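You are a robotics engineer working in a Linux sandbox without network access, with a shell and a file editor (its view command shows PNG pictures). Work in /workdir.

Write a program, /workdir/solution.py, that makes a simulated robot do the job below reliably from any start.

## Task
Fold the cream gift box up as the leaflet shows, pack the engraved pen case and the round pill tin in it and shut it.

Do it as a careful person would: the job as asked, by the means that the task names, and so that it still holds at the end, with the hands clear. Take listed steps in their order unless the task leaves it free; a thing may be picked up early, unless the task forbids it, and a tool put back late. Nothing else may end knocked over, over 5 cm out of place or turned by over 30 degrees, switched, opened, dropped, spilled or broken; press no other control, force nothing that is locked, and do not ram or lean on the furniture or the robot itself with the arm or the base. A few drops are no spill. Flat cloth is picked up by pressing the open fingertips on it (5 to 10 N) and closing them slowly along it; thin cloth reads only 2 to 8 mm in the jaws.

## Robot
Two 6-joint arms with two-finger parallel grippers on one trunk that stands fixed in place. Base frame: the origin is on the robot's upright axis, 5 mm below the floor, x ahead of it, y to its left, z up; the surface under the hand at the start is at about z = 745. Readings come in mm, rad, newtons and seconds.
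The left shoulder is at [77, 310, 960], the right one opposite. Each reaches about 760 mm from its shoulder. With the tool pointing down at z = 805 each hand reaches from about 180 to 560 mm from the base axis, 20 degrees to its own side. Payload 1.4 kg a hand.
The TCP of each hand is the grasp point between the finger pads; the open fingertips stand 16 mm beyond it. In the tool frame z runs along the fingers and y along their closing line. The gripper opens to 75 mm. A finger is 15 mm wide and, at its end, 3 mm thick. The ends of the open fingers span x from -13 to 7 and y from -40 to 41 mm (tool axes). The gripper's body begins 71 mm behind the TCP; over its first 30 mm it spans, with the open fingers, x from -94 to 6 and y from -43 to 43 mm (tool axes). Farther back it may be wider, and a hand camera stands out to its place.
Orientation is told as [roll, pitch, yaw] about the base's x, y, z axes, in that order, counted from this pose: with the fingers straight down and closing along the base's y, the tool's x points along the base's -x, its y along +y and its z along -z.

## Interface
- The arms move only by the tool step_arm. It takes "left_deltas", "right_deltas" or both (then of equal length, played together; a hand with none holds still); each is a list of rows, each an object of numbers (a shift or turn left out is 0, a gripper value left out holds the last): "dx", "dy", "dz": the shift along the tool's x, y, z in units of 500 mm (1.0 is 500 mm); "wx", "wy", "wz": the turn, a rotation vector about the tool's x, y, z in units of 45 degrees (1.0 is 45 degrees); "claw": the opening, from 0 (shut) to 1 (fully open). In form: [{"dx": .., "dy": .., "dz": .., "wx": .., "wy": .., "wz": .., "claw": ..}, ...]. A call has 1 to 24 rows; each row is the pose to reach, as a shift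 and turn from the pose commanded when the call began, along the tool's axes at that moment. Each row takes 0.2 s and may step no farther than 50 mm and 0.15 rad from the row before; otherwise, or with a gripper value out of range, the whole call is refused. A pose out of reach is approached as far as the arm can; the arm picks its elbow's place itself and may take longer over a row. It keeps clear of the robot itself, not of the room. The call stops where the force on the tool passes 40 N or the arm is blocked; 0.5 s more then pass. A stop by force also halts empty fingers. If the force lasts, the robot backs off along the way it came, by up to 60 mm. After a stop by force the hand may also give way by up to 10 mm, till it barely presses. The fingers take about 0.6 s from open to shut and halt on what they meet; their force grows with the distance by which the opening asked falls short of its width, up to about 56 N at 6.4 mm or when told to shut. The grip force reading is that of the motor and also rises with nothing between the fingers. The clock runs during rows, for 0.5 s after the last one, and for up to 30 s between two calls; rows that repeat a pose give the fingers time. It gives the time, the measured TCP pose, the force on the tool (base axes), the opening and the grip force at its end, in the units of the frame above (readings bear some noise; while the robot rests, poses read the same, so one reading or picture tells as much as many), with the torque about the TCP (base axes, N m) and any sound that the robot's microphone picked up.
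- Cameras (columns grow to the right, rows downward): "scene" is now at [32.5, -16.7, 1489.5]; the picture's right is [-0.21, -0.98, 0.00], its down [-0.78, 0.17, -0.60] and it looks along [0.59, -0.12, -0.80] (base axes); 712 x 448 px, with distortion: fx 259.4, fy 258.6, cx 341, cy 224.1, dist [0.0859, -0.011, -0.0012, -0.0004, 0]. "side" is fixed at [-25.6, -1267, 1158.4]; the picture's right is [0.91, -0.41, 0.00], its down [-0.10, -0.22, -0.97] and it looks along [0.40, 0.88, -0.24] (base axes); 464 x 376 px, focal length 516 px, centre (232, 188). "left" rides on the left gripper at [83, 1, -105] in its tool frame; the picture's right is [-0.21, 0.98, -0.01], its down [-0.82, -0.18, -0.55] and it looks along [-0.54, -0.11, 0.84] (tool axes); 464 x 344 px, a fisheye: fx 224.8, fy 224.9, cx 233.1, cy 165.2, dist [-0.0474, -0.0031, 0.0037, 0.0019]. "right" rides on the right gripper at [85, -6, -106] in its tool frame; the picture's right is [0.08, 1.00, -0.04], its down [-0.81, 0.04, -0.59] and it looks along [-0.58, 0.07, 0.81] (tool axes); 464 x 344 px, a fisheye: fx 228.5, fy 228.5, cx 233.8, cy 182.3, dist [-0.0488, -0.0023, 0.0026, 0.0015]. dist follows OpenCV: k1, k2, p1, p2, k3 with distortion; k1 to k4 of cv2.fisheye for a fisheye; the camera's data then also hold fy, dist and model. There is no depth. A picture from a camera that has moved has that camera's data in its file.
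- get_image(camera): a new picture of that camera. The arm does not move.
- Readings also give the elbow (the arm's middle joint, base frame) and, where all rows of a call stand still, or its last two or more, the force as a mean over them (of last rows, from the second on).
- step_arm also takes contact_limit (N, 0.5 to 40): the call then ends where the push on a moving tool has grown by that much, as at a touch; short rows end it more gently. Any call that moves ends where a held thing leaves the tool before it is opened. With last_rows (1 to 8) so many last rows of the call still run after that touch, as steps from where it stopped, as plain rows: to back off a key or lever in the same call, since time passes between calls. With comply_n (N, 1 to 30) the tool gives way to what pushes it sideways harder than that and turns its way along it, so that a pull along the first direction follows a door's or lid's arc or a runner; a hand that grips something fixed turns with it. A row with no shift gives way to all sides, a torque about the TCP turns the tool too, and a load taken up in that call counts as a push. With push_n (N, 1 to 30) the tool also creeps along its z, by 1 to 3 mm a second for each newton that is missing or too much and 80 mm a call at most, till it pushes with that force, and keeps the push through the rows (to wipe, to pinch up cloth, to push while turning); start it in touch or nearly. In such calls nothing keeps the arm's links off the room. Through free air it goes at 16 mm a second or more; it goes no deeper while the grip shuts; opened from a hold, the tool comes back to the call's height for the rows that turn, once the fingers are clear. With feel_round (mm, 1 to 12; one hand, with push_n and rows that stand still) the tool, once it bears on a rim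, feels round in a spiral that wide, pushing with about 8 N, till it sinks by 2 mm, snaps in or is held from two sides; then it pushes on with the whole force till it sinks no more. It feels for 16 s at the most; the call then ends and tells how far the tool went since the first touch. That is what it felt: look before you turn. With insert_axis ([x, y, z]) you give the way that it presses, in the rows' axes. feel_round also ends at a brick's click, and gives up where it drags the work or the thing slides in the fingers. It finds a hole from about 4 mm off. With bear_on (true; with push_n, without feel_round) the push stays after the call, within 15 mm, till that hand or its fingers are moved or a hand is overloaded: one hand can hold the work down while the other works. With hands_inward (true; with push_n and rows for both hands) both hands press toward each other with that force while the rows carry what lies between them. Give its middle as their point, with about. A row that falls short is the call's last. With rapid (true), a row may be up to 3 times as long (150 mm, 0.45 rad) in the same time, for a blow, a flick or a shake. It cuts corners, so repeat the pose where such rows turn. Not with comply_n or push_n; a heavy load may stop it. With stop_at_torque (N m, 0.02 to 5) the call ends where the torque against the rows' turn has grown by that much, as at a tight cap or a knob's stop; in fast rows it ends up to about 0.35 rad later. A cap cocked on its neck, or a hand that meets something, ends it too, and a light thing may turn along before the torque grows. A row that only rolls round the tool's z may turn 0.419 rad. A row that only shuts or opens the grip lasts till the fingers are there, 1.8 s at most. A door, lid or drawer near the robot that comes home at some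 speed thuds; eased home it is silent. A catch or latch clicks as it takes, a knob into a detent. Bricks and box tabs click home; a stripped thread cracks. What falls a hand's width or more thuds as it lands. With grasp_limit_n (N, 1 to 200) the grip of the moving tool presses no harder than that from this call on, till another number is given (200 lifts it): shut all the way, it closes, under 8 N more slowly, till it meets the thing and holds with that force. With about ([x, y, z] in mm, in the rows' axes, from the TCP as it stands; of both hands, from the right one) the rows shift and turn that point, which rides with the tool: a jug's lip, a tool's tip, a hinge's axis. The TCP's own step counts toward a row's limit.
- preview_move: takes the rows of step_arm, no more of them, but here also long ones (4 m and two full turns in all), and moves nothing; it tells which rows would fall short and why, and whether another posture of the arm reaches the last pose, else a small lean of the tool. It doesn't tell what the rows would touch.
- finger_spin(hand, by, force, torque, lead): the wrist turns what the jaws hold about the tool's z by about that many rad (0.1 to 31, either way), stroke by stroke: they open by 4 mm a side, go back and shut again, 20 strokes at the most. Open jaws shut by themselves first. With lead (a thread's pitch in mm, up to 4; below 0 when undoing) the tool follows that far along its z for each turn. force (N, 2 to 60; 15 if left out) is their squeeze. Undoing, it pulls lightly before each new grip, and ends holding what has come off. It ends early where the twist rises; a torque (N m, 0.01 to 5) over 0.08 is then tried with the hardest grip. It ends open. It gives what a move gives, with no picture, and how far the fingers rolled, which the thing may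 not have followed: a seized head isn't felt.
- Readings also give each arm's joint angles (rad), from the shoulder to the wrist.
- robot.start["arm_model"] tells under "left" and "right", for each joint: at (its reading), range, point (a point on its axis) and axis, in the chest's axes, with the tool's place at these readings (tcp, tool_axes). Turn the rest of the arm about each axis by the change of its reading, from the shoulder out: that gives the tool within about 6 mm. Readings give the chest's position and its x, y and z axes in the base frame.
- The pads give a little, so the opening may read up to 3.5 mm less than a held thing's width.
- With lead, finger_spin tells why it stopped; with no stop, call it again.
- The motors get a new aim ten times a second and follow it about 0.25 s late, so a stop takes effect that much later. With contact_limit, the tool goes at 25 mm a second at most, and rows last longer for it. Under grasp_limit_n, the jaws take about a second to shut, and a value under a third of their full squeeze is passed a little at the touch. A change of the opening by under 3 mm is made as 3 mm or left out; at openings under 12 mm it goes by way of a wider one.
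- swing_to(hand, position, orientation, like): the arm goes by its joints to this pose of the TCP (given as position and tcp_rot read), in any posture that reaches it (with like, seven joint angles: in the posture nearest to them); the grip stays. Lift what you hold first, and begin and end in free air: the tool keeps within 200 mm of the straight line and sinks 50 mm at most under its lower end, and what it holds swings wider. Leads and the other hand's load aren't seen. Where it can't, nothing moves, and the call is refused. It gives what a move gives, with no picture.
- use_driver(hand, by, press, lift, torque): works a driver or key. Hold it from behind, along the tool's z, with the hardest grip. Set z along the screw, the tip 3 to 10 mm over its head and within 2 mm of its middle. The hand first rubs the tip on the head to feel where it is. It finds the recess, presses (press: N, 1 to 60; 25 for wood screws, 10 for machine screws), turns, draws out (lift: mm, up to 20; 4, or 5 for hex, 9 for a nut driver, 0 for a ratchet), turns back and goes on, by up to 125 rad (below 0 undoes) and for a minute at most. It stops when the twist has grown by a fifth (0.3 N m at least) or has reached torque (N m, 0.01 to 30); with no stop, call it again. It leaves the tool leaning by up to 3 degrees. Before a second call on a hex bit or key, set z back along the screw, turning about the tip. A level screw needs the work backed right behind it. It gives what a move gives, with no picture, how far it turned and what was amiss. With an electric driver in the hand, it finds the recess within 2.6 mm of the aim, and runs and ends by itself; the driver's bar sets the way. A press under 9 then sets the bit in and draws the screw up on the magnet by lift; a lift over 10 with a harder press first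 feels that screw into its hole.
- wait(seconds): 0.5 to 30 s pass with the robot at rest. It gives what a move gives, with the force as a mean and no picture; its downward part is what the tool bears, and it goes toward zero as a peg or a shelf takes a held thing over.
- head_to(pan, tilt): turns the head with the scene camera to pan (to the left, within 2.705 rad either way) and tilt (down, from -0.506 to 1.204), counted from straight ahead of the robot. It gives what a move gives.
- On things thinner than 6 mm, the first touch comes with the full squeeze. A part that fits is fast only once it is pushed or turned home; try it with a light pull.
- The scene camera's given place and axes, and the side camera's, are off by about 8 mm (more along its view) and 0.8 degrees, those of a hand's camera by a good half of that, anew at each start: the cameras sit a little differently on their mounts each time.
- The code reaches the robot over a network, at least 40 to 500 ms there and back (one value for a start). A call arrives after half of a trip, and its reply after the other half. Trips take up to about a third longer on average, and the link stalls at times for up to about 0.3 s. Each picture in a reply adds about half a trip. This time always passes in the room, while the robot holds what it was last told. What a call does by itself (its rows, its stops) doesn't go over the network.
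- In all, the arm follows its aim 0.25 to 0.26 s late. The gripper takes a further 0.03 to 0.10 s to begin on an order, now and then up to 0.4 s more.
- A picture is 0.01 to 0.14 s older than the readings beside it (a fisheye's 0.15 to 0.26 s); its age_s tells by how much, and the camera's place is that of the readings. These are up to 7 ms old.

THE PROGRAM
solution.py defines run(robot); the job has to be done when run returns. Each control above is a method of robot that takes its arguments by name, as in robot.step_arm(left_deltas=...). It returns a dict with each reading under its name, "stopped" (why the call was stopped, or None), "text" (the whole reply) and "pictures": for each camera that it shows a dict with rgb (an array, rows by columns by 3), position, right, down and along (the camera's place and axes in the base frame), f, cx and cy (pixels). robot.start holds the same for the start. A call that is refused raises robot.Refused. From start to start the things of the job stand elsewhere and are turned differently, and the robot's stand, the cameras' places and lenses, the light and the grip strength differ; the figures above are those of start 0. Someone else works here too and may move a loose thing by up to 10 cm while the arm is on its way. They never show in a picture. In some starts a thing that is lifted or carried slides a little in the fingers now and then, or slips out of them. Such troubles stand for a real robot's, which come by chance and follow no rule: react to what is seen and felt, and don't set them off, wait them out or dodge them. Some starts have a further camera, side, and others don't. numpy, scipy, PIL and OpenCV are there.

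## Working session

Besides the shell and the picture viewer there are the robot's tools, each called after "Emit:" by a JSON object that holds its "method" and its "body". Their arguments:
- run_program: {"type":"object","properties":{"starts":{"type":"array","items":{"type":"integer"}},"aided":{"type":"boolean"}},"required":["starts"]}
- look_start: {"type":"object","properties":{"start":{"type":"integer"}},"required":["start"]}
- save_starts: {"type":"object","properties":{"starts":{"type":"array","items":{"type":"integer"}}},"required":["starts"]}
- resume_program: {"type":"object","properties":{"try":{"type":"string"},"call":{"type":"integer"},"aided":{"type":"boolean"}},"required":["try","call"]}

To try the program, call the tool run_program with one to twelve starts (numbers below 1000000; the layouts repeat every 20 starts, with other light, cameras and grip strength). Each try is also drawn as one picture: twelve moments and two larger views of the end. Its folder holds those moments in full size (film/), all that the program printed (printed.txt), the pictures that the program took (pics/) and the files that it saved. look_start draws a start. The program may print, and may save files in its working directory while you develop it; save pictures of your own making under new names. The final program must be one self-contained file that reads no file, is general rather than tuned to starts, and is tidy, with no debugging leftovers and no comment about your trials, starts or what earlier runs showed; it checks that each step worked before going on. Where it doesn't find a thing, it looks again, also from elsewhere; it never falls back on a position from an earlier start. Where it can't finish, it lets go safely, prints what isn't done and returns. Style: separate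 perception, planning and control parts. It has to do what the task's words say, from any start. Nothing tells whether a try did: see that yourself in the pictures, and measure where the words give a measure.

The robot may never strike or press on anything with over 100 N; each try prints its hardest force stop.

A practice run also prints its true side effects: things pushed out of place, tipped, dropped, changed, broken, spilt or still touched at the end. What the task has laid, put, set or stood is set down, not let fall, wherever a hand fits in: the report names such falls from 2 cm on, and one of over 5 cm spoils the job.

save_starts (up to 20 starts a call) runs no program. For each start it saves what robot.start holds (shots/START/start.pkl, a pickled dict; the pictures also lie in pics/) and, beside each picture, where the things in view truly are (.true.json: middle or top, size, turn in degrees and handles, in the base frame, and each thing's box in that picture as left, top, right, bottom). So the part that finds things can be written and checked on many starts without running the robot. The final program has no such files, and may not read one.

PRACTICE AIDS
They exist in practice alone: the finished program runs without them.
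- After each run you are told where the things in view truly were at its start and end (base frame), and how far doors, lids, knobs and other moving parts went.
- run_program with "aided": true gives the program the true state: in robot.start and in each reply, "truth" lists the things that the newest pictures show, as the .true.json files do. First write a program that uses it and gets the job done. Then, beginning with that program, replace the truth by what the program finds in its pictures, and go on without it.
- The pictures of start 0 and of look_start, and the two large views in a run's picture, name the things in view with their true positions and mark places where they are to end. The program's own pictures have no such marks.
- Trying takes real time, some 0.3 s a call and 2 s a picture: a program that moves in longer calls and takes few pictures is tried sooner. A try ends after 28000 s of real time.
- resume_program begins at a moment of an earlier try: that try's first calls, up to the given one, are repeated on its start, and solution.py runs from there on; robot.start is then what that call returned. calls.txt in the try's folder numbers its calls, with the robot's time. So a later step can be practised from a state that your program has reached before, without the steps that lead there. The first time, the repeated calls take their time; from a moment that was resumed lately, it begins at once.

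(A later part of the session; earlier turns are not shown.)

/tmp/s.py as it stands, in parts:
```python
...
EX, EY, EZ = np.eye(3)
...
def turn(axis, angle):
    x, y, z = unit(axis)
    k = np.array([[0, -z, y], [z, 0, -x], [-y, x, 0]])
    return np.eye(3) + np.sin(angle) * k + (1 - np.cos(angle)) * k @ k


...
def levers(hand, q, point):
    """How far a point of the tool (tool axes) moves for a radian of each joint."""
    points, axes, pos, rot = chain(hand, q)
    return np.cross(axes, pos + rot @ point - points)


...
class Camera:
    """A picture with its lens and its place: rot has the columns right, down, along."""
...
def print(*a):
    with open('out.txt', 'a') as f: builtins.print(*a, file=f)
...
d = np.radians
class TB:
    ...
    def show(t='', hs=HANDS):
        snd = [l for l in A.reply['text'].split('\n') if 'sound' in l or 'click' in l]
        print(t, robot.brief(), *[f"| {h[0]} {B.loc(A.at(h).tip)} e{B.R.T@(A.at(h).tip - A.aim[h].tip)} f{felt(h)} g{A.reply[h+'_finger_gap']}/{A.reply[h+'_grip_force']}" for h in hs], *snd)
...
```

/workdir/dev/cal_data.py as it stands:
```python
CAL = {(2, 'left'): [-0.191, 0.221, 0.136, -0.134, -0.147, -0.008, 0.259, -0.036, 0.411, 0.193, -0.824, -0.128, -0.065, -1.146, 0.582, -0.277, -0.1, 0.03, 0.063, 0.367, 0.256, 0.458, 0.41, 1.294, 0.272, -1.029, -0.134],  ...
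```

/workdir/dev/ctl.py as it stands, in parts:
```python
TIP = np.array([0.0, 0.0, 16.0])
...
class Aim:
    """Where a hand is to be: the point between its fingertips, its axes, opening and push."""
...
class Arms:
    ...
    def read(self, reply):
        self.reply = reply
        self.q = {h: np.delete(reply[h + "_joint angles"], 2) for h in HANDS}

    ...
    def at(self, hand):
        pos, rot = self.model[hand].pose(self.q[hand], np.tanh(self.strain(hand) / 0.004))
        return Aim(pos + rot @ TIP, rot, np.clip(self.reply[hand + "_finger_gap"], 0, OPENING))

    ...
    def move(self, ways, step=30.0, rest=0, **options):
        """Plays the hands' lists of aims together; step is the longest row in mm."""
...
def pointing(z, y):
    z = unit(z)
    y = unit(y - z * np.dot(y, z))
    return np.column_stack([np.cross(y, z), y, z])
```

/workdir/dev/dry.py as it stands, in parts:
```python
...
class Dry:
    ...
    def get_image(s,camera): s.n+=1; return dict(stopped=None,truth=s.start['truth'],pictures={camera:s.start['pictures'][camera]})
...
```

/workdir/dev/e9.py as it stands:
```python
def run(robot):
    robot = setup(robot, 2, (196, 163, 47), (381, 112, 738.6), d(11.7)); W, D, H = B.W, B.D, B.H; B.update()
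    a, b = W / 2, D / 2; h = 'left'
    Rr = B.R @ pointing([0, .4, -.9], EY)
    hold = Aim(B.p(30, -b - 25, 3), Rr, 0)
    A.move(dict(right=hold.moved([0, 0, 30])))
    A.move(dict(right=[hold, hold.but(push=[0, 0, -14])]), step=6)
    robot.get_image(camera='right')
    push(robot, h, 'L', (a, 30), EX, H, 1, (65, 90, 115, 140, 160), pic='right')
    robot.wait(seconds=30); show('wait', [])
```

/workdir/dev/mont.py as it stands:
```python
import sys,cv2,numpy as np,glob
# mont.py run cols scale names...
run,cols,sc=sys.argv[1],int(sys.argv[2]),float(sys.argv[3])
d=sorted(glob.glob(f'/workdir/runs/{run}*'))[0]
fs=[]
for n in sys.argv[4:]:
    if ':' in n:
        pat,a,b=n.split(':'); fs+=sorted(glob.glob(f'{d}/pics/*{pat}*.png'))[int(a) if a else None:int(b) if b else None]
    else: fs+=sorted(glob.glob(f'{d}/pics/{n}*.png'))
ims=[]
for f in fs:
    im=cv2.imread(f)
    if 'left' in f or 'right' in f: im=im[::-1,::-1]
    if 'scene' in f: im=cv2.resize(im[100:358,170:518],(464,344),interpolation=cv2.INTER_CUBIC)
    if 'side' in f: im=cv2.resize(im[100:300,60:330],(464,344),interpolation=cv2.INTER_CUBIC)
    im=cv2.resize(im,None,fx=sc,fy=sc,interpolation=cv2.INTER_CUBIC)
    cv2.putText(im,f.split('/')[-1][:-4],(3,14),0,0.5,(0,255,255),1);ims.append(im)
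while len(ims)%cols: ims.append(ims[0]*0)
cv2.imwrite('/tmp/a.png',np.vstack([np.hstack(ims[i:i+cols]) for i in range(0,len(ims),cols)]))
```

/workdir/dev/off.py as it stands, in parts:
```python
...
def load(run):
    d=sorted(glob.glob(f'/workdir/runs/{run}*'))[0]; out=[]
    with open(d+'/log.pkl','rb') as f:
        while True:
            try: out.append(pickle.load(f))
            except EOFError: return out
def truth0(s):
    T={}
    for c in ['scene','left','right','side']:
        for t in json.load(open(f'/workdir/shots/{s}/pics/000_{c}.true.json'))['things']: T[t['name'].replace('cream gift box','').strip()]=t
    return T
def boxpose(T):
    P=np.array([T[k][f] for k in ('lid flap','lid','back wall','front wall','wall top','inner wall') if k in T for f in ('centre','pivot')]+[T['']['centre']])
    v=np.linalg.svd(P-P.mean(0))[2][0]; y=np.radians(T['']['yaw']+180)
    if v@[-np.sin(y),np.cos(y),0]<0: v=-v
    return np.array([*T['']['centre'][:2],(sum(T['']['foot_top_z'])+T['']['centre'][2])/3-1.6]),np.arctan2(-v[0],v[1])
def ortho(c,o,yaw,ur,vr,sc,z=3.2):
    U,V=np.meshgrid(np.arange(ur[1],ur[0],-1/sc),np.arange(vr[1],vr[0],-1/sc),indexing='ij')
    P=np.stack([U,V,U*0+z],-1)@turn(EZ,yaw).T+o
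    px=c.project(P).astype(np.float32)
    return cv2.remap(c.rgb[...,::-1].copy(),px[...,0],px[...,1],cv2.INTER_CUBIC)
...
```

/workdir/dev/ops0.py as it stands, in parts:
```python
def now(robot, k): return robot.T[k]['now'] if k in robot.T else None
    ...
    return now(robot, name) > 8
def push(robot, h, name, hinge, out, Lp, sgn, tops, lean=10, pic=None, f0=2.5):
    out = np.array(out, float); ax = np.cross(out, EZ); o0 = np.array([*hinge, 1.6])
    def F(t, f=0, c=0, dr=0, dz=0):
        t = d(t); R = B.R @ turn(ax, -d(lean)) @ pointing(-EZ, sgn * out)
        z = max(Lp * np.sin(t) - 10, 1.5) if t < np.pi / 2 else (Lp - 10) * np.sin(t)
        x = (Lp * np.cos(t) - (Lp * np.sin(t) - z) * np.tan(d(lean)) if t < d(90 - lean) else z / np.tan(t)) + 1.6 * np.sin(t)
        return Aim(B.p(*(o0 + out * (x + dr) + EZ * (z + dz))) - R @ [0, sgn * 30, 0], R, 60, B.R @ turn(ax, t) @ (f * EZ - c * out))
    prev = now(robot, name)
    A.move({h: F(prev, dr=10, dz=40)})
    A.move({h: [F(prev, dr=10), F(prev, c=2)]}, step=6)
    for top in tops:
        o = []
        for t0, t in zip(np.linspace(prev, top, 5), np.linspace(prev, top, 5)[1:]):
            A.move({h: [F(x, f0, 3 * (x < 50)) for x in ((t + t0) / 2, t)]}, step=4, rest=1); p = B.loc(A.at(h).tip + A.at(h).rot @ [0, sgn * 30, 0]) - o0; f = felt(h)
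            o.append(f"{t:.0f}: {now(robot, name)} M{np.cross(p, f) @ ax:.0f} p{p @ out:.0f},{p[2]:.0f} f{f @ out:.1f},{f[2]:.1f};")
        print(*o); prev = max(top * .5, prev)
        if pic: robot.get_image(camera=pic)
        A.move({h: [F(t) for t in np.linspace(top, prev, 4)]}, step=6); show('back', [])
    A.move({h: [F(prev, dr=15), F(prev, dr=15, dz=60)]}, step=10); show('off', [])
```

Emit:
{"method": "resume_program", "body": {"try": "020_start2", "call": 42, "aided": true}}

```text
start 2: the program ran to its end; ended at 207 s after 37 calls; force stops 0; side effects: gift box back is still touched; picture: runs/021_start2/film.png
truly, at the start (base frame, mm): cream gift box middle [381.0, 112.0, 740.0], turned -168.0 degrees; engraved pen case middle [459.0, -290.0, 749.0], turned 173.0 degrees; cream gift box inside top [381.0, 110.0, 742.0], turned -168.0 degrees; round pill tin middle [393.0, 386.0, 748.0], turned 4.0 degrees; cream gift box wall top middle [354.0, 241.0, 740.0], turned to -0.0 degrees (shut 90.0, open 0.0); cream gift box front wall middle [360.0, 215.0, 740.0], turned to -0.0 degrees (shut 90.0, open 0.0); cream gift box inner wall middle [349.0, 267.0, 740.0], turned to 0.0 degrees (shut 90.0, open 0.0); cream gift box left front ear middle [478.0, 242.0, 740.0], turned to -0.0 degrees (shut 90.0, open 0.0); cream gift box right front ear middle [240.0, 193.0, 740.0], turned to -0.0 degrees (shut 90.0, open 0.0); cream gift box left side middle [500.0, 136.0, 740.0], turned to 0.0 degrees (shut 90.0, open 0.0); cream gift box right side middle [262.0, 88.0, 740.0], turned to 0.0 degrees (shut 90.0, open 0.0); cream gift box back wall middle [402.0, 9.0, 740.0], turned to -0.0 degrees (shut 90.0, open 0.0); cream gift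 box left back ear middle [521.0, 34.0, 740.0], turned to 0.0 degrees (shut 90.0, open 0.0); cream gift box right back ear middle [283.0, -15.0, 740.0], turned to 0.0 degrees (shut 90.0, open 0.0); cream gift box lid flap middle [441.0, -182.0, 740.0], turned to 0.0 degrees (shut 90.0, open 0.0); cream gift box lid middle [422.0, -89.0, 740.0], turned to 0.0 degrees (shut 90.0, open 0.0)
truly, at the end (base frame, mm): cream gift box middle [380.0, 109.0, 740.0], turned -169.0 degrees; engraved pen case middle [459.0, -290.0, 749.0], turned 173.0 degrees; cream gift box inside top [380.0, 108.0, 742.0], turned -169.0 degrees; round pill tin middle [393.0, 386.0, 748.0], turned 4.0 degrees; cream gift box back wall middle [400.0, 6.0, 740.0], turned to 0.1 degrees (shut 90.0, open 0.0); cream gift box left back ear middle [518.0, 29.0, 747.0], turned to 0.8 degrees (shut 90.0, open 0.0); cream gift box lid middle [419.0, -92.0, 740.0], turned to 0.0 degrees (shut 90.0, open 0.0); cream gift box left side middle [499.0, 132.0, 747.0], turned to 16.2 degrees (shut 90.0, open 0.0); cream gift box left lid wing middle [529.0, -74.0, 740.0], turned to 0.0 degrees (shut 90.0, open 0.0); cream gift box left front ear middle [478.0, 238.0, 747.0], turned to -0.1 degrees (shut 90.0, open 0.0); cream gift box right back ear middle [281.0, -17.0, 742.0], turned to 0.7 degrees (shut 90.0, open 0.0); cream gift box front wall middle [360.0, 212.0, 740.0], turned to -0.3 degrees (shut 90.0, open 0.0); cream gift box right lid wing middle [310.0, -116.0, 740.0], turned to 0.0 degrees (shut 90.0, open 0.0); cream gift box wall top middle [355.0, 239.0, 740.0], turned to -0.0 degrees (shut 90.0, open 0.0); cream gift box right side middle [261.0, 86.0, 742.0], turned to 3.7 degrees (shut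 90.0, open 0.0); cream gift box lid flap middle [437.0, -186.0, 740.0], turned to -0.0 degrees (shut 90.0, open 0.0)
truly, parts that move: cream gift box wall top turns from 90 (shut) to 0 (open) degrees: -0 at the start, -1.1 to 9.9 on the way, -0 at the end; cream gift box front wall turns from 90 (shut) to 0 (open) degrees: -0 at the start, -0.6 to 0.2 on the way, -0.3 at the end; cream gift box inner wall turns from 90 (shut) to 0 (open) degrees: 0 at the start, 0 to 32.1 on the way, 11.1 at the end; cream gift box left front ear turns from 90 (shut) to 0 (open) degrees: -0 at the start, -0.1 to -0 on the way, -0.1 at the end; cream gift box right front ear turns from 90 (shut) to 0 (open) degrees: -0 at the start, -0 to -0 on the way, -0 at the end; cream gift box left side turns from 90 (shut) to 0 (open) degrees: 0 at the start, 0 to 38.9 on the way, 16.2 at the end; cream gift box right side turns from 90 (shut) to 0 (open) degrees: 0 at the start, 0 to 10 on the way, 3.7 at the end; cream gift box back wall turns from 90 (shut) to 0 (open) degrees: -0 at the start, -0 to 6.9 on the way, 0.1 at the end
```

```bash
cd /workdir && bash dev/out; python3 dev/mont.py 021 3 0.8 right:1:
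```

```text
== 021_start2
27: 20.6 M188 p41,5 f-4.6,4.0; 40: 25.4 M214 p39,11 f-5.7,3.8; 52: 29.5 M372 p39,23 f-6,6.0; 65: 36.1 M548 p36,25 f-8.6,9.3;
back #11 box [380, 109, 740] -169 t0 L=16 LBe=1 R=4 RBe=1 inner=11
47: 16.2 M6 p15,15 f-0.2,0.2; 61: 16.2 M8 p13,29 f0,0.7; 76: 16.2 M-8 p1,31 f0.3,0.2; 90: 16.2 M-9 p-10,31 f-0.2,1.6;
back #17 box [380, 109, 740] -169 t0 L=16 LBe=1 R=4 RBe=1 inner=11
62: 16.2 M27 p14,29 f-0.5,0.9; 80: 16.2 M-4 p-2,30 f0.2,-0.4; 98: 16.2 M-12 p-15,29 f-0.1,1.0; 115: 16.2 M2 p-26,26 f0.1,-0.2;
back #23 box [380, 109, 740] -169 t0 L=16 LBe=1 R=4 RBe=1 inner=11
78: 16.2 M6 p2,32 f-0.3,-1.0; 99: 16.2 M-18 p-15,30 f-0.3,1.6; 119: 16.2 M-45 p-28,25 f-0.3,1.9; 140: 16.2 M-25 p-38,15 f0.1,0.6;
back #29 box [380, 109, 740] -169 t0 L=16 LBe=1 R=4 RBe=1 inner=11
92: 16.2 M-12 p-11,31 f-0.2,1.4; 115: 16.2 M-39 p-26,26 f-0.3,1.7; 138: 16.2 M-43 p-36,16 f-0.1,1.2; 160: 16.2 M-75 p-43,4 f0.1,1.7;
back #35 box [380, 109, 740] -169 t0 L=16 LBe=1 R=4 RBe=1 inner=11
off #36 box [380, 109, 740] -169 t0 L=16 LBe=1 R=4 RBe=1 inner=11?
wait #37 box [380, 109, 740] -169 t0 L=16 LBe=1 R=4 RBe=1 inner=11?
```

```bash
cd /workdir && sed -i 's|Rr = B.R @ pointing(\[0, .4, -.9\], EY)|Rr = B.R @ pointing([0.1, .6, -.8], EY)|; s|B.p(30, -b - 25, 3)|B.p(20, -35, 3)|; s|push=\[0, 0, -14\]|push=[0, 0, -24]|' dev/e9.py && sed -i 's/F(x, f0, 3 \* (x < 50))/F(x, f0, 4 * (x < 50))/' dev/ops0.py && sed -i "s/        print(\*o); prev = max(top \* .5, prev)/        print(*o); prev = max(now(robot, name) * .45, prev); assert now(robot, name) > 30/" dev/ops0.py && bash dev/mk e9 020 42; python3 - <<'E'
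exec(open('/workdir/dev/off.py').read())
for run in ('020','021'):
  print([(n,t['tilt'],t['centre'][2]) for n,name,kw,r,st in load(run) for t in r.get('truth') or [] if t['name']=='cream gift box' and (t['tilt'] or t['centre'][2]>740)])
E
```

```text
[]
[(6, 1, 742.0), (7, 3, 744.0), (8, 7, 750.0), (9, 6, 749.0), (10, 6, 749.0)]
```

Emit:
{"method": "resume_program", "body": {"try": "020_start2", "call": 42, "aided": true}}

```text
start 2: the program crashed; ended at 123 s after 9 calls; force stops 0; side effects: gift box is still touched; picture: runs/022_start2/film.png
truly, at the start (base frame, mm): cream gift box middle [381.0, 112.0, 740.0], turned -168.0 degrees; engraved pen case middle [459.0, -290.0, 749.0], turned 173.0 degrees; cream gift box inside top [381.0, 110.0, 742.0], turned -168.0 degrees; round pill tin middle [393.0, 386.0, 748.0], turned 4.0 degrees; cream gift box wall top middle [354.0, 241.0, 740.0], turned to -0.0 degrees (shut 90.0, open 0.0); cream gift box front wall middle [360.0, 215.0, 740.0], turned to -0.0 degrees (shut 90.0, open 0.0); cream gift box inner wall middle [349.0, 267.0, 740.0], turned to 0.0 degrees (shut 90.0, open 0.0); cream gift box left front ear middle [478.0, 242.0, 740.0], turned to -0.0 degrees (shut 90.0, open 0.0); cream gift box right front ear middle [240.0, 193.0, 740.0], turned to -0.0 degrees (shut 90.0, open 0.0); cream gift box left side middle [500.0, 136.0, 740.0], turned to 0.0 degrees (shut 90.0, open 0.0); cream gift box right side middle [262.0, 88.0, 740.0], turned to 0.0 degrees (shut 90.0, open 0.0); cream gift box back wall middle [402.0, 9.0, 740.0], turned to -0.0 degrees (shut 90.0, open 0.0); cream gift box left back ear middle [521.0, 34.0, 740.0], turned to 0.0 degrees (shut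 90.0, open 0.0); cream gift box right back ear middle [283.0, -15.0, 740.0], turned to 0.0 degrees (shut 90.0, open 0.0); cream gift box lid flap middle [441.0, -182.0, 740.0], turned to 0.0 degrees (shut 90.0, open 0.0); cream gift box lid middle [422.0, -89.0, 740.0], turned to 0.0 degrees (shut 90.0, open 0.0)
truly, at the end (base frame, mm): cream gift box middle [380.0, 109.0, 740.0], turned -169.0 degrees; engraved pen case middle [459.0, -290.0, 749.0], turned 173.0 degrees; cream gift box inside top [381.0, 108.0, 742.0], turned -169.0 degrees; round pill tin middle [393.0, 386.0, 748.0], turned 4.0 degrees; cream gift box back wall middle [400.0, 6.0, 740.0], turned to 0.0 degrees (shut 90.0, open 0.0); cream gift box left side middle [499.0, 132.0, 746.0], turned to 14.8 degrees (shut 90.0, open 0.0); cream gift box left front ear middle [479.0, 238.0, 746.0], turned to -0.0 degrees (shut 90.0, open 0.0); cream gift box left back ear middle [518.0, 29.0, 746.0], turned to 0.1 degrees (shut 90.0, open 0.0); cream gift box front wall middle [360.0, 213.0, 740.0], turned to 0.2 degrees (shut 90.0, open 0.0); cream gift box wall top middle [355.0, 239.0, 740.0], turned to 0.1 degrees (shut 90.0, open 0.0); cream gift box right side middle [261.0, 86.0, 742.0], turned to 3.7 degrees (shut 90.0, open 0.0); cream gift box right back ear middle [281.0, -16.0, 742.0], turned to 0.1 degrees (shut 90.0, open 0.0); cream gift box inner wall middle [351.0, 264.0, 745.0], turned to 11.2 degrees (shut 90.0, open 0.0); cream gift box lid middle [419.0, -92.0, 740.0], turned to -0.0 degrees (shut 90.0, open 0.0); cream gift box left lid wing middle [529.0, -74.0, 740.0], turned to 0.0 degrees (shut 90.0, open 0.0); cream gift box right front ear middle [241.0, 192.0, 742.0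], turned to -0.0 degrees (shut 90.0, open 0.0)
truly, parts that move: cream gift box wall top turns from 90 (shut) to 0 (open) degrees: -0 at the start, -0 to 0.1 on the way, 0.1 at the end; cream gift box front wall turns from 90 (shut) to 0 (open) degrees: -0 at the start, -0 to 0.2 on the way, 0.2 at the end; cream gift box inner wall turns from 90 (shut) to 0 (open) degrees: 0 at the start, 0 to 11.2 on the way, 11.2 at the end; cream gift box left front ear turns from 90 (shut) to 0 (open) degrees: -0 at the start, -0 to -0 on the way, -0 at the end; cream gift box right front ear turns from 90 (shut) to 0 (open) degrees: -0 at the start, -0 to -0 on the way, -0 at the end; cream gift box left side turns from 90 (shut) to 0 (open) degrees: 0 at the start, 0 to 14.8 on the way, 14.8 at the end; cream gift box right side turns from 90 (shut) to 0 (open) degrees: 0 at the start, 0 to 3.7 on the way, 3.7 at the end; cream gift box back wall turns from 90 (shut) to 0 (open) degrees: -0 at the start, -0 to -0 on the way, 0 at the end
Traceback (most recent call last):
  File "solution.py", line 372, in run
    push(robot, h, 'L', (a, 30), EX, H, 1, (65, 90, 115, 140, 160), pic='right')
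    ~~~~^^^^^^^^^^^^^^^^^^^^^^^^^^^^^^^^^^^^^^^^^^^^^^^^^^^^^^^^^^^^^^^^^^^^^^^^
  File "solution.py", line 360, in push
    print(*o); prev = max(now(robot, name) * .45, prev); assert now(robot, name) > 30
                                                                ^^^^^^^^^^^^^^^^^^^^^
AssertionError
```

```bash
cd /workdir && bash dev/out; python3 dev/mont.py 022 3 0.8 right:1:
```

```text
== 022_start2
27: 14.8 M19 p53,27 f-5.7,-2.5; 40: 14.8 M154 p52,28 f-7.2,-1.0; 52: 14.8 M-60 p27,33 f-0.5,-2.9; 65: 14.8 M-10 p8,29 f0.6,1.0;Traceback (most recent call last):
  File "/workdir/dev/mont.py", line 19, in <module>
    cv2.imwrite('/tmp/a.png',np.vstack([np.hstack(ims[i:i+cols]) for i in range(0,len(ims),cols)]))
                             ~~~~~~~~~^^^^^^^^^^^^^^^^^^^^^^^^^^^^^^^^^^^^^^^^^^^^^^^^^^^^^^^^^^^^
    return _nx.concatenate(arrs, 0, dtype=dtype, casting=casting)
           ~~~~~~~~~~~~~~~^^^^^^^^^^^^^^^^^^^^^^^^^^^^^^^^^^^^^^^
ValueError: need at least one array to concatenate
```

```bash
cd /workdir && ls runs/022_start2/film; python3 - <<'E'
import cv2,glob,numpy as np
fs=sorted(glob.glob('/workdir/runs/022_start2/film/*.png'))
print(len(fs))
cv2.imwrite('/tmp/a.png',np.hstack([cv2.resize(cv2.imread(f)[20:300,130:520],None,fx=1.6,fy=1.6,interpolation=cv2.INTER_CUBIC) for f in (fs[4],fs[7])]))
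E
```

```text
00_96s.png
01_96s.png
02_105s.png
03_105s.png
04_105s.png
05_111s.png
06_111s.png
07_118s.png
08_118s.png
09_118s.png
10_123s.png
11_123s.png
12
```

View /tmp/a.png

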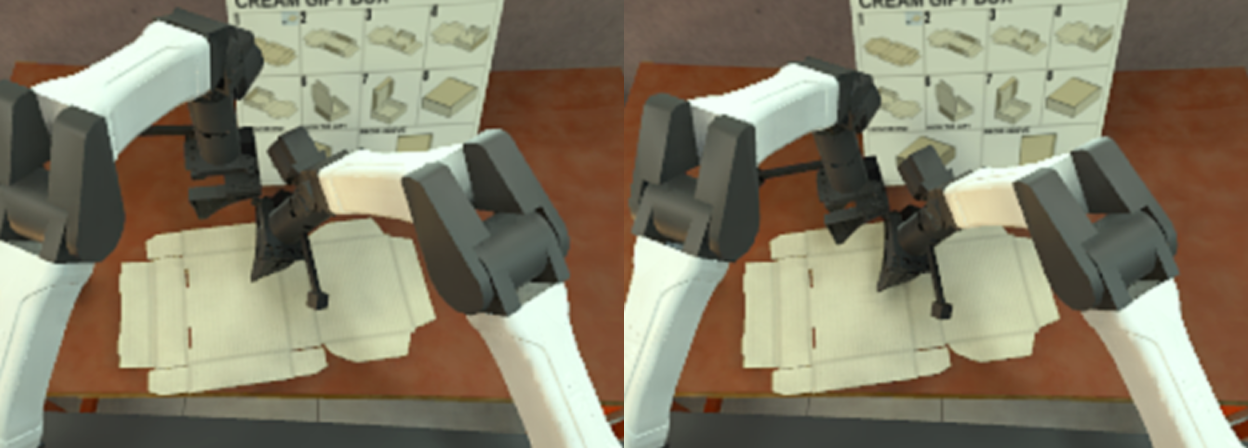

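```bash
cd /workdir && sed -i 's|def push(robot, h, name, hinge, out, Lp, sgn, tops, lean=10,|def push(robot, h, name, hinge, out, Lp, sgn, tops, side=0, lean=10,|; s|R = B.R @ turn(ax, -d(lean)) @ pointing|R = B.R @ turn(ax, -d(lean)) @ turn(out, d(side)) @ pointing|' dev/ops0.py && sed -i "s|(a, 30), EX, H, 1, (65, 90, 115, 140, 160),|(a, 50), EX, H, 1, (65, 90, 115, 140, 160), side=-25,|; s|B.p(20, -35, 3)|B.p(5, -30, 3)|" dev/e9.py && sed -i 's/z = max(Lp \* np.sin(t) - 10, 1.5)/z = max(Lp * np.sin(t) - 10, 3)/' dev/ops0.py && bash dev/mk e9 020 42
```

```text
(no output)
```

Emit:
{"method": "resume_program", "body": {"try": "020_start2", "call": 42, "aided": true}}

```text
start 2: the program crashed; ended at 121 s after 9 calls; force stops 0; side effects: none; picture: runs/023_start2/film.png
truly, at the start (base frame, mm): cream gift box middle [381.0, 112.0, 740.0], turned -168.0 degrees; engraved pen case middle [459.0, -290.0, 749.0], turned 173.0 degrees; cream gift box inside top [381.0, 110.0, 742.0], turned -168.0 degrees; round pill tin middle [393.0, 386.0, 748.0], turned 4.0 degrees; cream gift box wall top middle [354.0, 241.0, 740.0], turned to -0.0 degrees (shut 90.0, open 0.0); cream gift box front wall middle [360.0, 215.0, 740.0], turned to -0.0 degrees (shut 90.0, open 0.0); cream gift box inner wall middle [349.0, 267.0, 740.0], turned to 0.0 degrees (shut 90.0, open 0.0); cream gift box left front ear middle [478.0, 242.0, 740.0], turned to -0.0 degrees (shut 90.0, open 0.0); cream gift box right front ear middle [240.0, 193.0, 740.0], turned to -0.0 degrees (shut 90.0, open 0.0); cream gift box left side middle [500.0, 136.0, 740.0], turned to 0.0 degrees (shut 90.0, open 0.0); cream gift box right side middle [262.0, 88.0, 740.0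], turned to 0.0 degrees (shut 90.0, open 0.0); cream gift box back wall middle [402.0, 9.0, 740.0], turned to -0.0 degrees (shut 90.0, open 0.0); cream gift box left back ear middle [521.0, 34.0, 740.0], turned to 0.0 degrees (shut 90.0, open 0.0); cream gift box right back ear middle [283.0, -15.0, 740.0], turned to 0.0 degrees (shut 90.0, open 0.0); cream gift box lid flap middle [441.0, -182.0, 740.0], turned to 0.0 degrees (shut 90.0, open 0.0); cream gift box lid middle [422.0, -89.0, 740.0], turned to 0.0 degrees (shut 90.0, open 0.0)
truly, at the end (base frame, mm): cream gift box middle [350.0, 96.0, 740.0], turned -164.0 degrees; engraved pen case middle [459.0, -290.0, 749.0], turned 173.0 degrees; cream gift box inside top [350.0, 94.0, 742.0], turned -164.0 degrees; round pill tin middle [393.0, 386.0, 748.0], turned 4.0 degrees; cream gift box left side middle [466.0, 129.0, 746.0], turned to 14.4 degrees (shut 90.0, open 0.0); cream gift box left front ear middle [437.0, 232.0, 746.0], turned to -0.0 degrees (shut 90.0, open 0.0); cream gift box back wall middle [378.0, -5.0, 740.0], turned to -0.0 degrees (shut 90.0, open 0.0); cream gift box left back ear middle [494.0, 28.0, 746.0], turned to 0.1 degrees (shut 90.0, open 0.0); cream gift box front wall middle [322.0, 197.0, 740.0], turned to -0.0 degrees (shut 90.0, open 0.0); cream gift box wall top middle [314.0, 223.0, 740.0], turned to 0.1 degrees (shut 90.0, open 0.0); cream gift box right side middle [233.0, 63.0, 742.0], turned to 3.7 degrees (shut 90.0, open 0.0); cream gift box inner wall middle [307.0, 248.0, 745.0], turned to 11.2 degrees (shut 90.0, open 0.0); cream gift box right back ear middle [261.0, -38.0, 742.0], turned to 0.1 degrees (shut 90.0, open 0.0); cream gift box lid middle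 [405.0, -102.0, 740.0], turned to 0.0 degrees (shut 90.0, open 0.0); cream gift box left lid wing middle [513.0, -74.0, 740.0], turned to 0.0 degrees (shut 90.0, open 0.0); cream gift box right front ear middle [204.0, 167.0, 742.0], turned to -0.0 degrees (shut 90.0, open 0.0)
truly, parts that move: cream gift box wall top turns from 90 (shut) to 0 (open) degrees: -0 at the start, -0 to 0.1 on the way, 0.1 at the end; cream gift box front wall turns from 90 (shut) to 0 (open) degrees: -0 at the start, -0 to 0.2 on the way, -0 at the end; cream gift box inner wall turns from 90 (shut) to 0 (open) degrees: 0 at the start, 0 to 11.2 on the way, 11.2 at the end; cream gift box left front ear turns from 90 (shut) to 0 (open) degrees: -0 at the start, -0 to -0 on the way, -0 at the end; cream gift box right front ear turns from 90 (shut) to 0 (open) degrees: -0 at the start, -0 to -0 on the way, -0 at the end; cream gift box left side turns from 90 (shut) to 0 (open) degrees: 0 at the start, 0 to 14.8 on the way, 14.4 at the end; cream gift box right side turns from 90 (shut) to 0 (open) degrees: 0 at the start, 0 to 3.7 on the way, 3.7 at the end; cream gift box back wall turns from 90 (shut) to 0 (open) degrees: -0 at the start, -0 to -0 on the way, -0 at the end
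Traceback (most recent call last):
  File "solution.py", line 372, in run
    push(robot, h, 'L', (a, 50), EX, H, 1, (65, 90, 115, 140, 160), side=-25, pic='right')
    ~~~~^^^^^^^^^^^^^^^^^^^^^^^^^^^^^^^^^^^^^^^^^^^^^^^^^^^^^^^^^^^^^^^^^^^^^^^^^^^^^^^^^^
  File "solution.py", line 360, in push
    print(*o); prev = max(now(robot, name) * .45, prev); assert now(robot, name) > 30
                                                                ^^^^^^^^^^^^^^^^^^^^^
AssertionError
```

```bash
cd /workdir && bash dev/out; python3 dev/mont.py 023 3 0.8 right:1:
```

```text
== 023_start2
STOPPED None ['right hand out of reach, approached as far as the arm can: row 3 (row 3: the arm would meet the other arm; short by 4 mm and 0 rad)']
27: 14.5 M9 p20,2 f-0.2,0.4; 40: 14.4 M1 p14,9 f-0.1,-0.0; 52: 14.4 M-36 p17,25 f1.1,-0.5; 65: 14.4 M15 p11,31 f-0.5,-0.0;Traceback (most recent call last):
  File "/workdir/dev/mont.py", line 19, in <module>
    cv2.imwrite('/tmp/a.png',np.vstack([np.hstack(ims[i:i+cols]) for i in range(0,len(ims),cols)]))
                             ~~~~~~~~~^^^^^^^^^^^^^^^^^^^^^^^^^^^^^^^^^^^^^^^^^^^^^^^^^^^^^^^^^^^^
    return _nx.concatenate(arrs, 0, dtype=dtype, casting=casting)
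           ~~~~~~~~~~~~~~~^^^^^^^^^^^^^^^^^^^^^^^^^^^^^^^^^^^^^^^
ValueError: need at least one array to concatenate
```

```bash
cd /workdir && sed -i "s|    A.move(dict(right=hold.moved(\[0, 0, 30\])))|    A.move(dict(left=Aim(B.p(a + 25, 50, 60), B.R @ turn(EY, d(10)) @ turn(EX, d(-25)) @ pointing(-EZ, EX), 60)))\n&|" dev/e9.py && bash dev/mk e9 020 42
```

```text
(no output)
```

Emit:
{"method": "resume_program", "body": {"try": "020_start2", "call": 42, "aided": true}}

```text
start 2: the program crashed; ended at 137 s after 16 calls; force stops 0; side effects: gift box is still touched; picture: runs/024_start2/film.png
truly, at the start (base frame, mm): cream gift box middle [381.0, 112.0, 740.0], turned -168.0 degrees; engraved pen case middle [459.0, -290.0, 749.0], turned 173.0 degrees; cream gift box inside top [381.0, 110.0, 742.0], turned -168.0 degrees; round pill tin middle [393.0, 386.0, 748.0], turned 4.0 degrees; cream gift box wall top middle [354.0, 241.0, 740.0], turned to -0.0 degrees (shut 90.0, open 0.0); cream gift box front wall middle [360.0, 215.0, 740.0], turned to -0.0 degrees (shut 90.0, open 0.0); cream gift box inner wall middle [349.0, 267.0, 740.0], turned to 0.0 degrees (shut 90.0, open 0.0); cream gift box left front ear middle [478.0, 242.0, 740.0], turned to -0.0 degrees (shut 90.0, open 0.0); cream gift box right front ear middle [240.0, 193.0, 740.0], turned to -0.0 degrees (shut 90.0, open 0.0); cream gift box left side middle [500.0, 136.0, 740.0], turned to 0.0 degrees (shut 90.0, open 0.0); cream gift box right side middle [262.0, 88.0, 740.0], turned to 0.0 degrees (shut 90.0, open 0.0); cream gift box back wall middle [402.0, 9.0, 740.0], turned to -0.0 degrees (shut 90.0, open 0.0); cream gift box left back ear middle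 [521.0, 34.0, 740.0], turned to 0.0 degrees (shut 90.0, open 0.0); cream gift box right back ear middle [283.0, -15.0, 740.0], turned to 0.0 degrees (shut 90.0, open 0.0); cream gift box lid flap middle [441.0, -182.0, 740.0], turned to 0.0 degrees (shut 90.0, open 0.0); cream gift box lid middle [422.0, -89.0, 740.0], turned to 0.0 degrees (shut 90.0, open 0.0)
truly, at the end (base frame, mm): cream gift box middle [380.0, 110.0, 740.0], turned -169.0 degrees; engraved pen case middle [459.0, -290.0, 749.0], turned 173.0 degrees; cream gift box inside top [381.0, 108.0, 742.0], turned -169.0 degrees; round pill tin middle [393.0, 386.0, 748.0], turned 4.0 degrees; cream gift box back wall middle [400.0, 6.0, 740.0], turned to 0.0 degrees (shut 90.0, open 0.0); cream gift box left side middle [499.0, 132.0, 746.0], turned to 13.9 degrees (shut 90.0, open 0.0); cream gift box left front ear middle [479.0, 238.0, 746.0], turned to -0.0 degrees (shut 90.0, open 0.0); cream gift box front wall middle [360.0, 213.0, 740.0], turned to 0.2 degrees (shut 90.0, open 0.0); cream gift box wall top middle [355.0, 239.0, 740.0], turned to 0.1 degrees (shut 90.0, open 0.0); cream gift box inner wall middle [350.0, 264.0, 745.0], turned to 11.2 degrees (shut 90.0, open 0.0); cream gift box right side middle [261.0, 86.0, 742.0], turned to 3.7 degrees (shut 90.0, open 0.0); cream gift box left back ear middle [519.0, 30.0, 746.0], turned to 0.1 degrees (shut 90.0, open 0.0); cream gift box right back ear middle [281.0, -16.0, 742.0], turned to 0.1 degrees (shut 90.0, open 0.0); cream gift box lid middle [419.0, -92.0, 740.0], turned to -0.0 degrees (shut 90.0, open 0.0); cream gift box right front ear middle [241.0, 192.0, 742.0], turned to -0.0 degrees (shut 90.0, open 0.0); cream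 gift box left lid wing middle [529.0, -74.0, 740.0], turned to 0.0 degrees (shut 90.0, open 0.0)
truly, parts that move: cream gift box wall top turns from 90 (shut) to 0 (open) degrees: -0 at the start, -0 to 0.1 on the way, 0.1 at the end; cream gift box front wall turns from 90 (shut) to 0 (open) degrees: -0 at the start, -0 to 0.2 on the way, 0.2 at the end; cream gift box inner wall turns from 90 (shut) to 0 (open) degrees: 0 at the start, 0 to 11.2 on the way, 11.2 at the end; cream gift box left front ear turns from 90 (shut) to 0 (open) degrees: -0 at the start, -0 to -0 on the way, -0 at the end; cream gift box right front ear turns from 90 (shut) to 0 (open) degrees: -0 at the start, -0 to -0 on the way, -0 at the end; cream gift box left side turns from 90 (shut) to 0 (open) degrees: 0 at the start, 0 to 39.4 on the way, 13.9 at the end; cream gift box right side turns from 90 (shut) to 0 (open) degrees: 0 at the start, 0 to 3.7 on the way, 3.7 at the end; cream gift box back wall turns from 90 (shut) to 0 (open) degrees: -0 at the start, -0 to -0 on the way, 0 at the end
Traceback (most recent call last):
  File "solution.py", line 373, in run
    push(robot, h, 'L', (a, 50), EX, H, 1, (65, 90, 115, 140, 160), side=-25, pic='right')
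    ~~~~^^^^^^^^^^^^^^^^^^^^^^^^^^^^^^^^^^^^^^^^^^^^^^^^^^^^^^^^^^^^^^^^^^^^^^^^^^^^^^^^^^
  File "solution.py", line 360, in push
    print(*o); prev = max(now(robot, name) * .45, prev); assert now(robot, name) > 30
                                                                ^^^^^^^^^^^^^^^^^^^^^
AssertionError
```

```bash
cd /workdir && bash dev/out; python3 dev/mont.py 024 3 0.8 right:1:
```

```text
== 024_start2
27: 21.3 M144 p42,5 f-6.1,2.7; 40: 29.9 M221 p39,12 f-7.4,3.5; 52: 33.9 M393 p39,24 f-6.7,5.9; 65: 39.4 M524 p36,29 f-9.1,7.1;
back #12 box [380, 109, 740] -169 t0 L=7 R=4 inner=11
36: 13.1 M29 p20,9 f-1.4,0.9; 54: 13.9 M-1 p19,28 f0.2,0.2; 72: 13.9 M13 p5,31 f-0.4,0.1; 90: 13.9 M2 p-10,32 f0.2,-0.8;
```

```bash
cd /workdir && python3 - <<'E'
s=open('/workdir/dev/ops0.py').read()
s=s[:s.index('def push(')]
s+='''def spring(h):
    J = levers(h, A.q[h], TIP); return np.linalg.inv(J.T @ (J / A.STIFFNESS[:, None]))
def push(robot, h, name, hinge, out, Lp, sgn, tops, side=0, lean=10, pic=None):
    out = np.array(out, float); ax = np.cross(out, EZ); o0 = np.array([*hinge, 1.6]); prev = now(robot, name); depth = min(14, Lp * np.sin(d(prev)) - 2.5)
    Rl = turn(ax, -d(lean)) @ turn(out, d(side)) @ pointing(-EZ, sgn * out); down = turn(ax, -d(lean)) @ -EZ
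    def F(t, f=0, c=0, dr=0, dz=0):
        T = turn(ax, d(t)); R = B.R @ Rl
        p = T @ (out * Lp - 1.6 * EZ) + down * depth if t < 90 - lean else T @ (out * (Lp - depth) - 1.6 * EZ)
        return Aim(B.p(*(o0 + p + out * dr + EZ * dz)) - R @ [0, sgn * 30, 0], R, 60, B.R @ T @ (f * EZ - c * out))
    def where():
        ts = np.arange(0, 180.); return ts[np.argmin([np.linalg.norm(F(t).tip - A.at(h).tip) for t in ts])]
    A.move({h: F(prev, dr=10, dz=40)})
    A.move({h: [F(prev, dr=10), F(prev, c=2)]}, step=6)
    for top in tops:
        o = []; f = 2; t = prev
        for k in range(14):
            t = min(t + 14, top); c = f * np.tan(d(np.clip(90 - lean - t - 15, 0, 45)))
            A.move({h: F(t, f, c)}, step=5, rest=1)
            force = A.aim[h].push + spring(h) @ (A.aim[h].tip - A.at(h).tip); t = where(); f = float(B.R.T @ force @ turn(ax, d(t)) @ EZ)
            o.append(f"{t:.0f}: {now(robot, name)} f{f:.1f};")
            if t > top - 2: break
        print(*o); prev = max(now(robot, name) * .5, prev); assert now(robot, name) > 30
        if pic: robot.get_image(camera=pic)
        A.move({h: [F(x, f * k, c * k) for x, k in zip(np.linspace(top, prev, 4), (1, .5, 0, 0))]}, step=6); show('back', [])
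    A.move({h: [F(prev, dr=15), F(prev, dr=15, dz=60)]}, step=10); show('off', [])
'''
open('/workdir/dev/ops0.py','w').write(s)
E
bash dev/mk e9 020 42
```

```text
(no output)
```

Emit:
{"method": "resume_program", "body": {"try": "020_start2", "call": 42, "aided": true}}

```text
start 2: the program ran to its end; ended at 244 s after 63 calls; force stops 0; side effects: gift box is still touched; picture: runs/025_start2/film.png
truly, at the start (base frame, mm): cream gift box middle [381.0, 112.0, 740.0], turned -168.0 degrees; engraved pen case middle [459.0, -290.0, 749.0], turned 173.0 degrees; cream gift box inside top [381.0, 110.0, 742.0], turned -168.0 degrees; round pill tin middle [393.0, 386.0, 748.0], turned 4.0 degrees; cream gift box wall top middle [354.0, 241.0, 740.0], turned to -0.0 degrees (shut 90.0, open 0.0); cream gift box front wall middle [360.0, 215.0, 740.0], turned to -0.0 degrees (shut 90.0, open 0.0); cream gift box inner wall middle [349.0, 267.0, 740.0], turned to 0.0 degrees (shut 90.0, open 0.0); cream gift box left front ear middle [478.0, 242.0, 740.0], turned to -0.0 degrees (shut 90.0, open 0.0); cream gift box right front ear middle [240.0, 193.0, 740.0], turned to -0.0 degrees (shut 90.0, open 0.0); cream gift box left side middle [500.0, 136.0, 740.0], turned to 0.0 degrees (shut 90.0, open 0.0); cream gift box right side middle [262.0, 88.0, 740.0], turned to 0.0 degrees (shut 90.0, open 0.0); cream gift box back wall middle [402.0, 9.0, 740.0], turned to -0.0 degrees (shut 90.0, open 0.0); cream gift box left back ear middle [521.0, 34.0, 740.0], turned to 0.0 degrees (shut 90.0, open 0.0); cream gift box right back ear middle [283.0, -15.0, 740.0], turned to 0.0 degrees (shut 90.0, open 0.0); cream gift box lid flap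 middle [441.0, -182.0, 740.0], turned to 0.0 degrees (shut 90.0, open 0.0); cream gift box lid middle [422.0, -89.0, 740.0], turned to 0.0 degrees (shut 90.0, open 0.0)
truly, at the end (base frame, mm): cream gift box middle [381.0, 110.0, 740.0], turned -169.0 degrees; engraved pen case middle [459.0, -290.0, 749.0], turned 173.0 degrees; cream gift box inside top [381.0, 109.0, 742.0], turned -169.0 degrees; round pill tin middle [393.0, 386.0, 748.0], turned 4.0 degrees; cream gift box back wall middle [401.0, 7.0, 740.0], turned to 0.0 degrees (shut 90.0, open 0.0); cream gift box left front ear middle [461.0, 236.0, 763.0], turned to -1.3 degrees (shut 90.0, open 0.0); cream gift box left side middle [481.0, 130.0, 763.0], turned to 80.2 degrees (shut 90.0, open 0.0); cream gift box left back ear middle [502.0, 27.0, 763.0], turned to -1.4 degrees (shut 90.0, open 0.0); cream gift box right side middle [261.0, 87.0, 742.0], turned to 3.7 degrees (shut 90.0, open 0.0); cream gift box right back ear middle [282.0, -16.0, 742.0], turned to 0.1 degrees (shut 90.0, open 0.0); cream gift box front wall middle [360.0, 213.0, 740.0], turned to 0.1 degrees (shut 90.0, open 0.0); cream gift box lid middle [420.0, -91.0, 740.0], turned to -0.0 degrees (shut 90.0, open 0.0); cream gift box wall top middle [355.0, 240.0, 740.0], turned to 0.1 degrees (shut 90.0, open 0.0); cream gift box inner wall middle [350.0, 265.0, 745.0], turned to 11.2 degrees (shut 90.0, open 0.0); cream gift box right front ear middle [241.0, 193.0, 742.0], turned to -0.0 degrees (shut 90.0, open 0.0); cream gift box left lid wing middle [530.0, -72.0, 740.0], turned to 0.0 degrees (shut 90.0, open 0.0)
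truly, parts that move: cream gift box wall top turns from 90 (shut) to 0 (open) degrees: -0 at the start, -0 to 0.1 on the way, 0.1 at the end; cream gift box front wall turns from 90 (shut) to 0 (open) degrees: -0 at the start, -0 to 0.2 on the way, 0.1 at the end; cream gift box inner wall turns from 90 (shut) to 0 (open) degrees: 0 at the start, 0 to 11.2 on the way, 11.2 at the end; cream gift box left front ear turns from 90 (shut) to 0 (open) degrees: -0 at the start, -1.4 to -0 on the way, -1.3 at the end; cream gift box right front ear turns from 90 (shut) to 0 (open) degrees: -0 at the start, -0 to -0 on the way, -0 at the end; cream gift box left side turns from 90 (shut) to 0 (open) degrees: 0 at the start, 0 to 135 on the way, 80.2 at the end; cream gift box right side turns from 90 (shut) to 0 (open) degrees: 0 at the start, 0 to 3.7 on the way, 3.7 at the end; cream gift box back wall turns from 90 (shut) to 0 (open) degrees: -0 at the start, -0 to -0 on the way, 0 at the end
```

```bash
cd /workdir && bash dev/out; python3 dev/mont.py 025 3 0.8 right:1:
```

```text
== 025_start2
24: 24.5 f4.6; 33: 32.8 f7.1; 42: 40.9 f9.9; 52: 50.8 f12.2; 68: 66.7 f12.4;
back #13 box [380, 109, 740] -169 t0 L=34 R=4 inner=11
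45: 44.5 f4.1; 56: 56 f6.3; 66: 65.6 f8.6; 81: 80.1 f9.5; 87: 83.8 f11.7; 99: 95.2 f11.3;
back #21 box [380, 109, 740] -169 t0 L=50 R=4 inner=11
61: 63.3 f3.0; 73: 73.5 f4.9; 83: 82.2 f6.9; 93: 91.1 f8.7; 110: 108.4 f8.5; 125: 122 f6.2;
back #29 box [380, 110, 740] -169 t0 L=66 R=4 inner=11
76: 77.8 f2.6; 88: 88.5 f4.0; 100: 99.2 f5.0; 110: 109 f5.6; 121: 117.8 f5.4; 126: 123.5 f5.5; 134: 130.8 f4.8; 134: 130.8 f4.2; 134: 130.8 f3.5; 134: 130.8 f2.8; 132: 130.7 f2.6; 130: 129.4 f2.7; 130: 129.4 f2.8; 130: 129.4 f2.9;
back #45 box [380, 110, 740] -169 t0 L=77 LFe=-1 R=4 inner=11
82: 84.2 f2.0; 91: 93.6 f3.6; 104: 105.8 f4.1; 116: 115.7 f4.2; 125: 124.7 f4.1; 132: 131 f3.9; 135: 134.1 f4.1; 138: 134.6 f3.9; 137: 134.6 f4.4; 137: 134.6 f4.6; 138: 134.6 f4.8; 139: 134.8 f4.7; 138: 135 f4.9; 139: 135 f4.8;
back #61 box [380, 110, 740] -169 t0 L=80 LBe=-1 LFe=-1 R=4 inner=11
off #62 box [380, 110, 740] -169 t0 L=80 LBe=-1 LFe=-1 R=4 inner=11
wait #63 box [381, 110, 740] -169 t0 L=80 LBe=-1 LFe=-1 R=4 inner=11
```

```bash
cd /workdir && cat > /tmp/lay.py <<'E'
exec(open('/workdir/dev/off.py').read())
ims=[]
for s in range(20):
    st=pickle.load(open(f'/workdir/shots/{s}/start.pkl','rb')); T=truth0(s); c=Camera(st['pictures']['scene'])
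    z=[t for t in T.values() if 'foot_top_z' in t][0]['foot_top_z'][0]; sc=.3
    im=ortho(c,np.array([0,0,z]),0,(120,900),(-650,650),sc,0)
    for x in (200,400,600): cv2.line(im,(0,int((900-x)*sc)),(14,int((900-x)*sc)),(0,255,255)); cv2.circle(im,(195,int((900-x)*sc)),2,(255,0,0),-1)
    cv2.putText(im,f"{s} z{z:.0f}",(3,14),0,.5,(0,255,255)); ims.append(im)
cv2.imwrite('/tmp/a.png',np.vstack([np.hstack(ims[i:i+4]) for i in range(0,20,4)]))
E
python3 /tmp/lay.py
```

```text
(no output)
```

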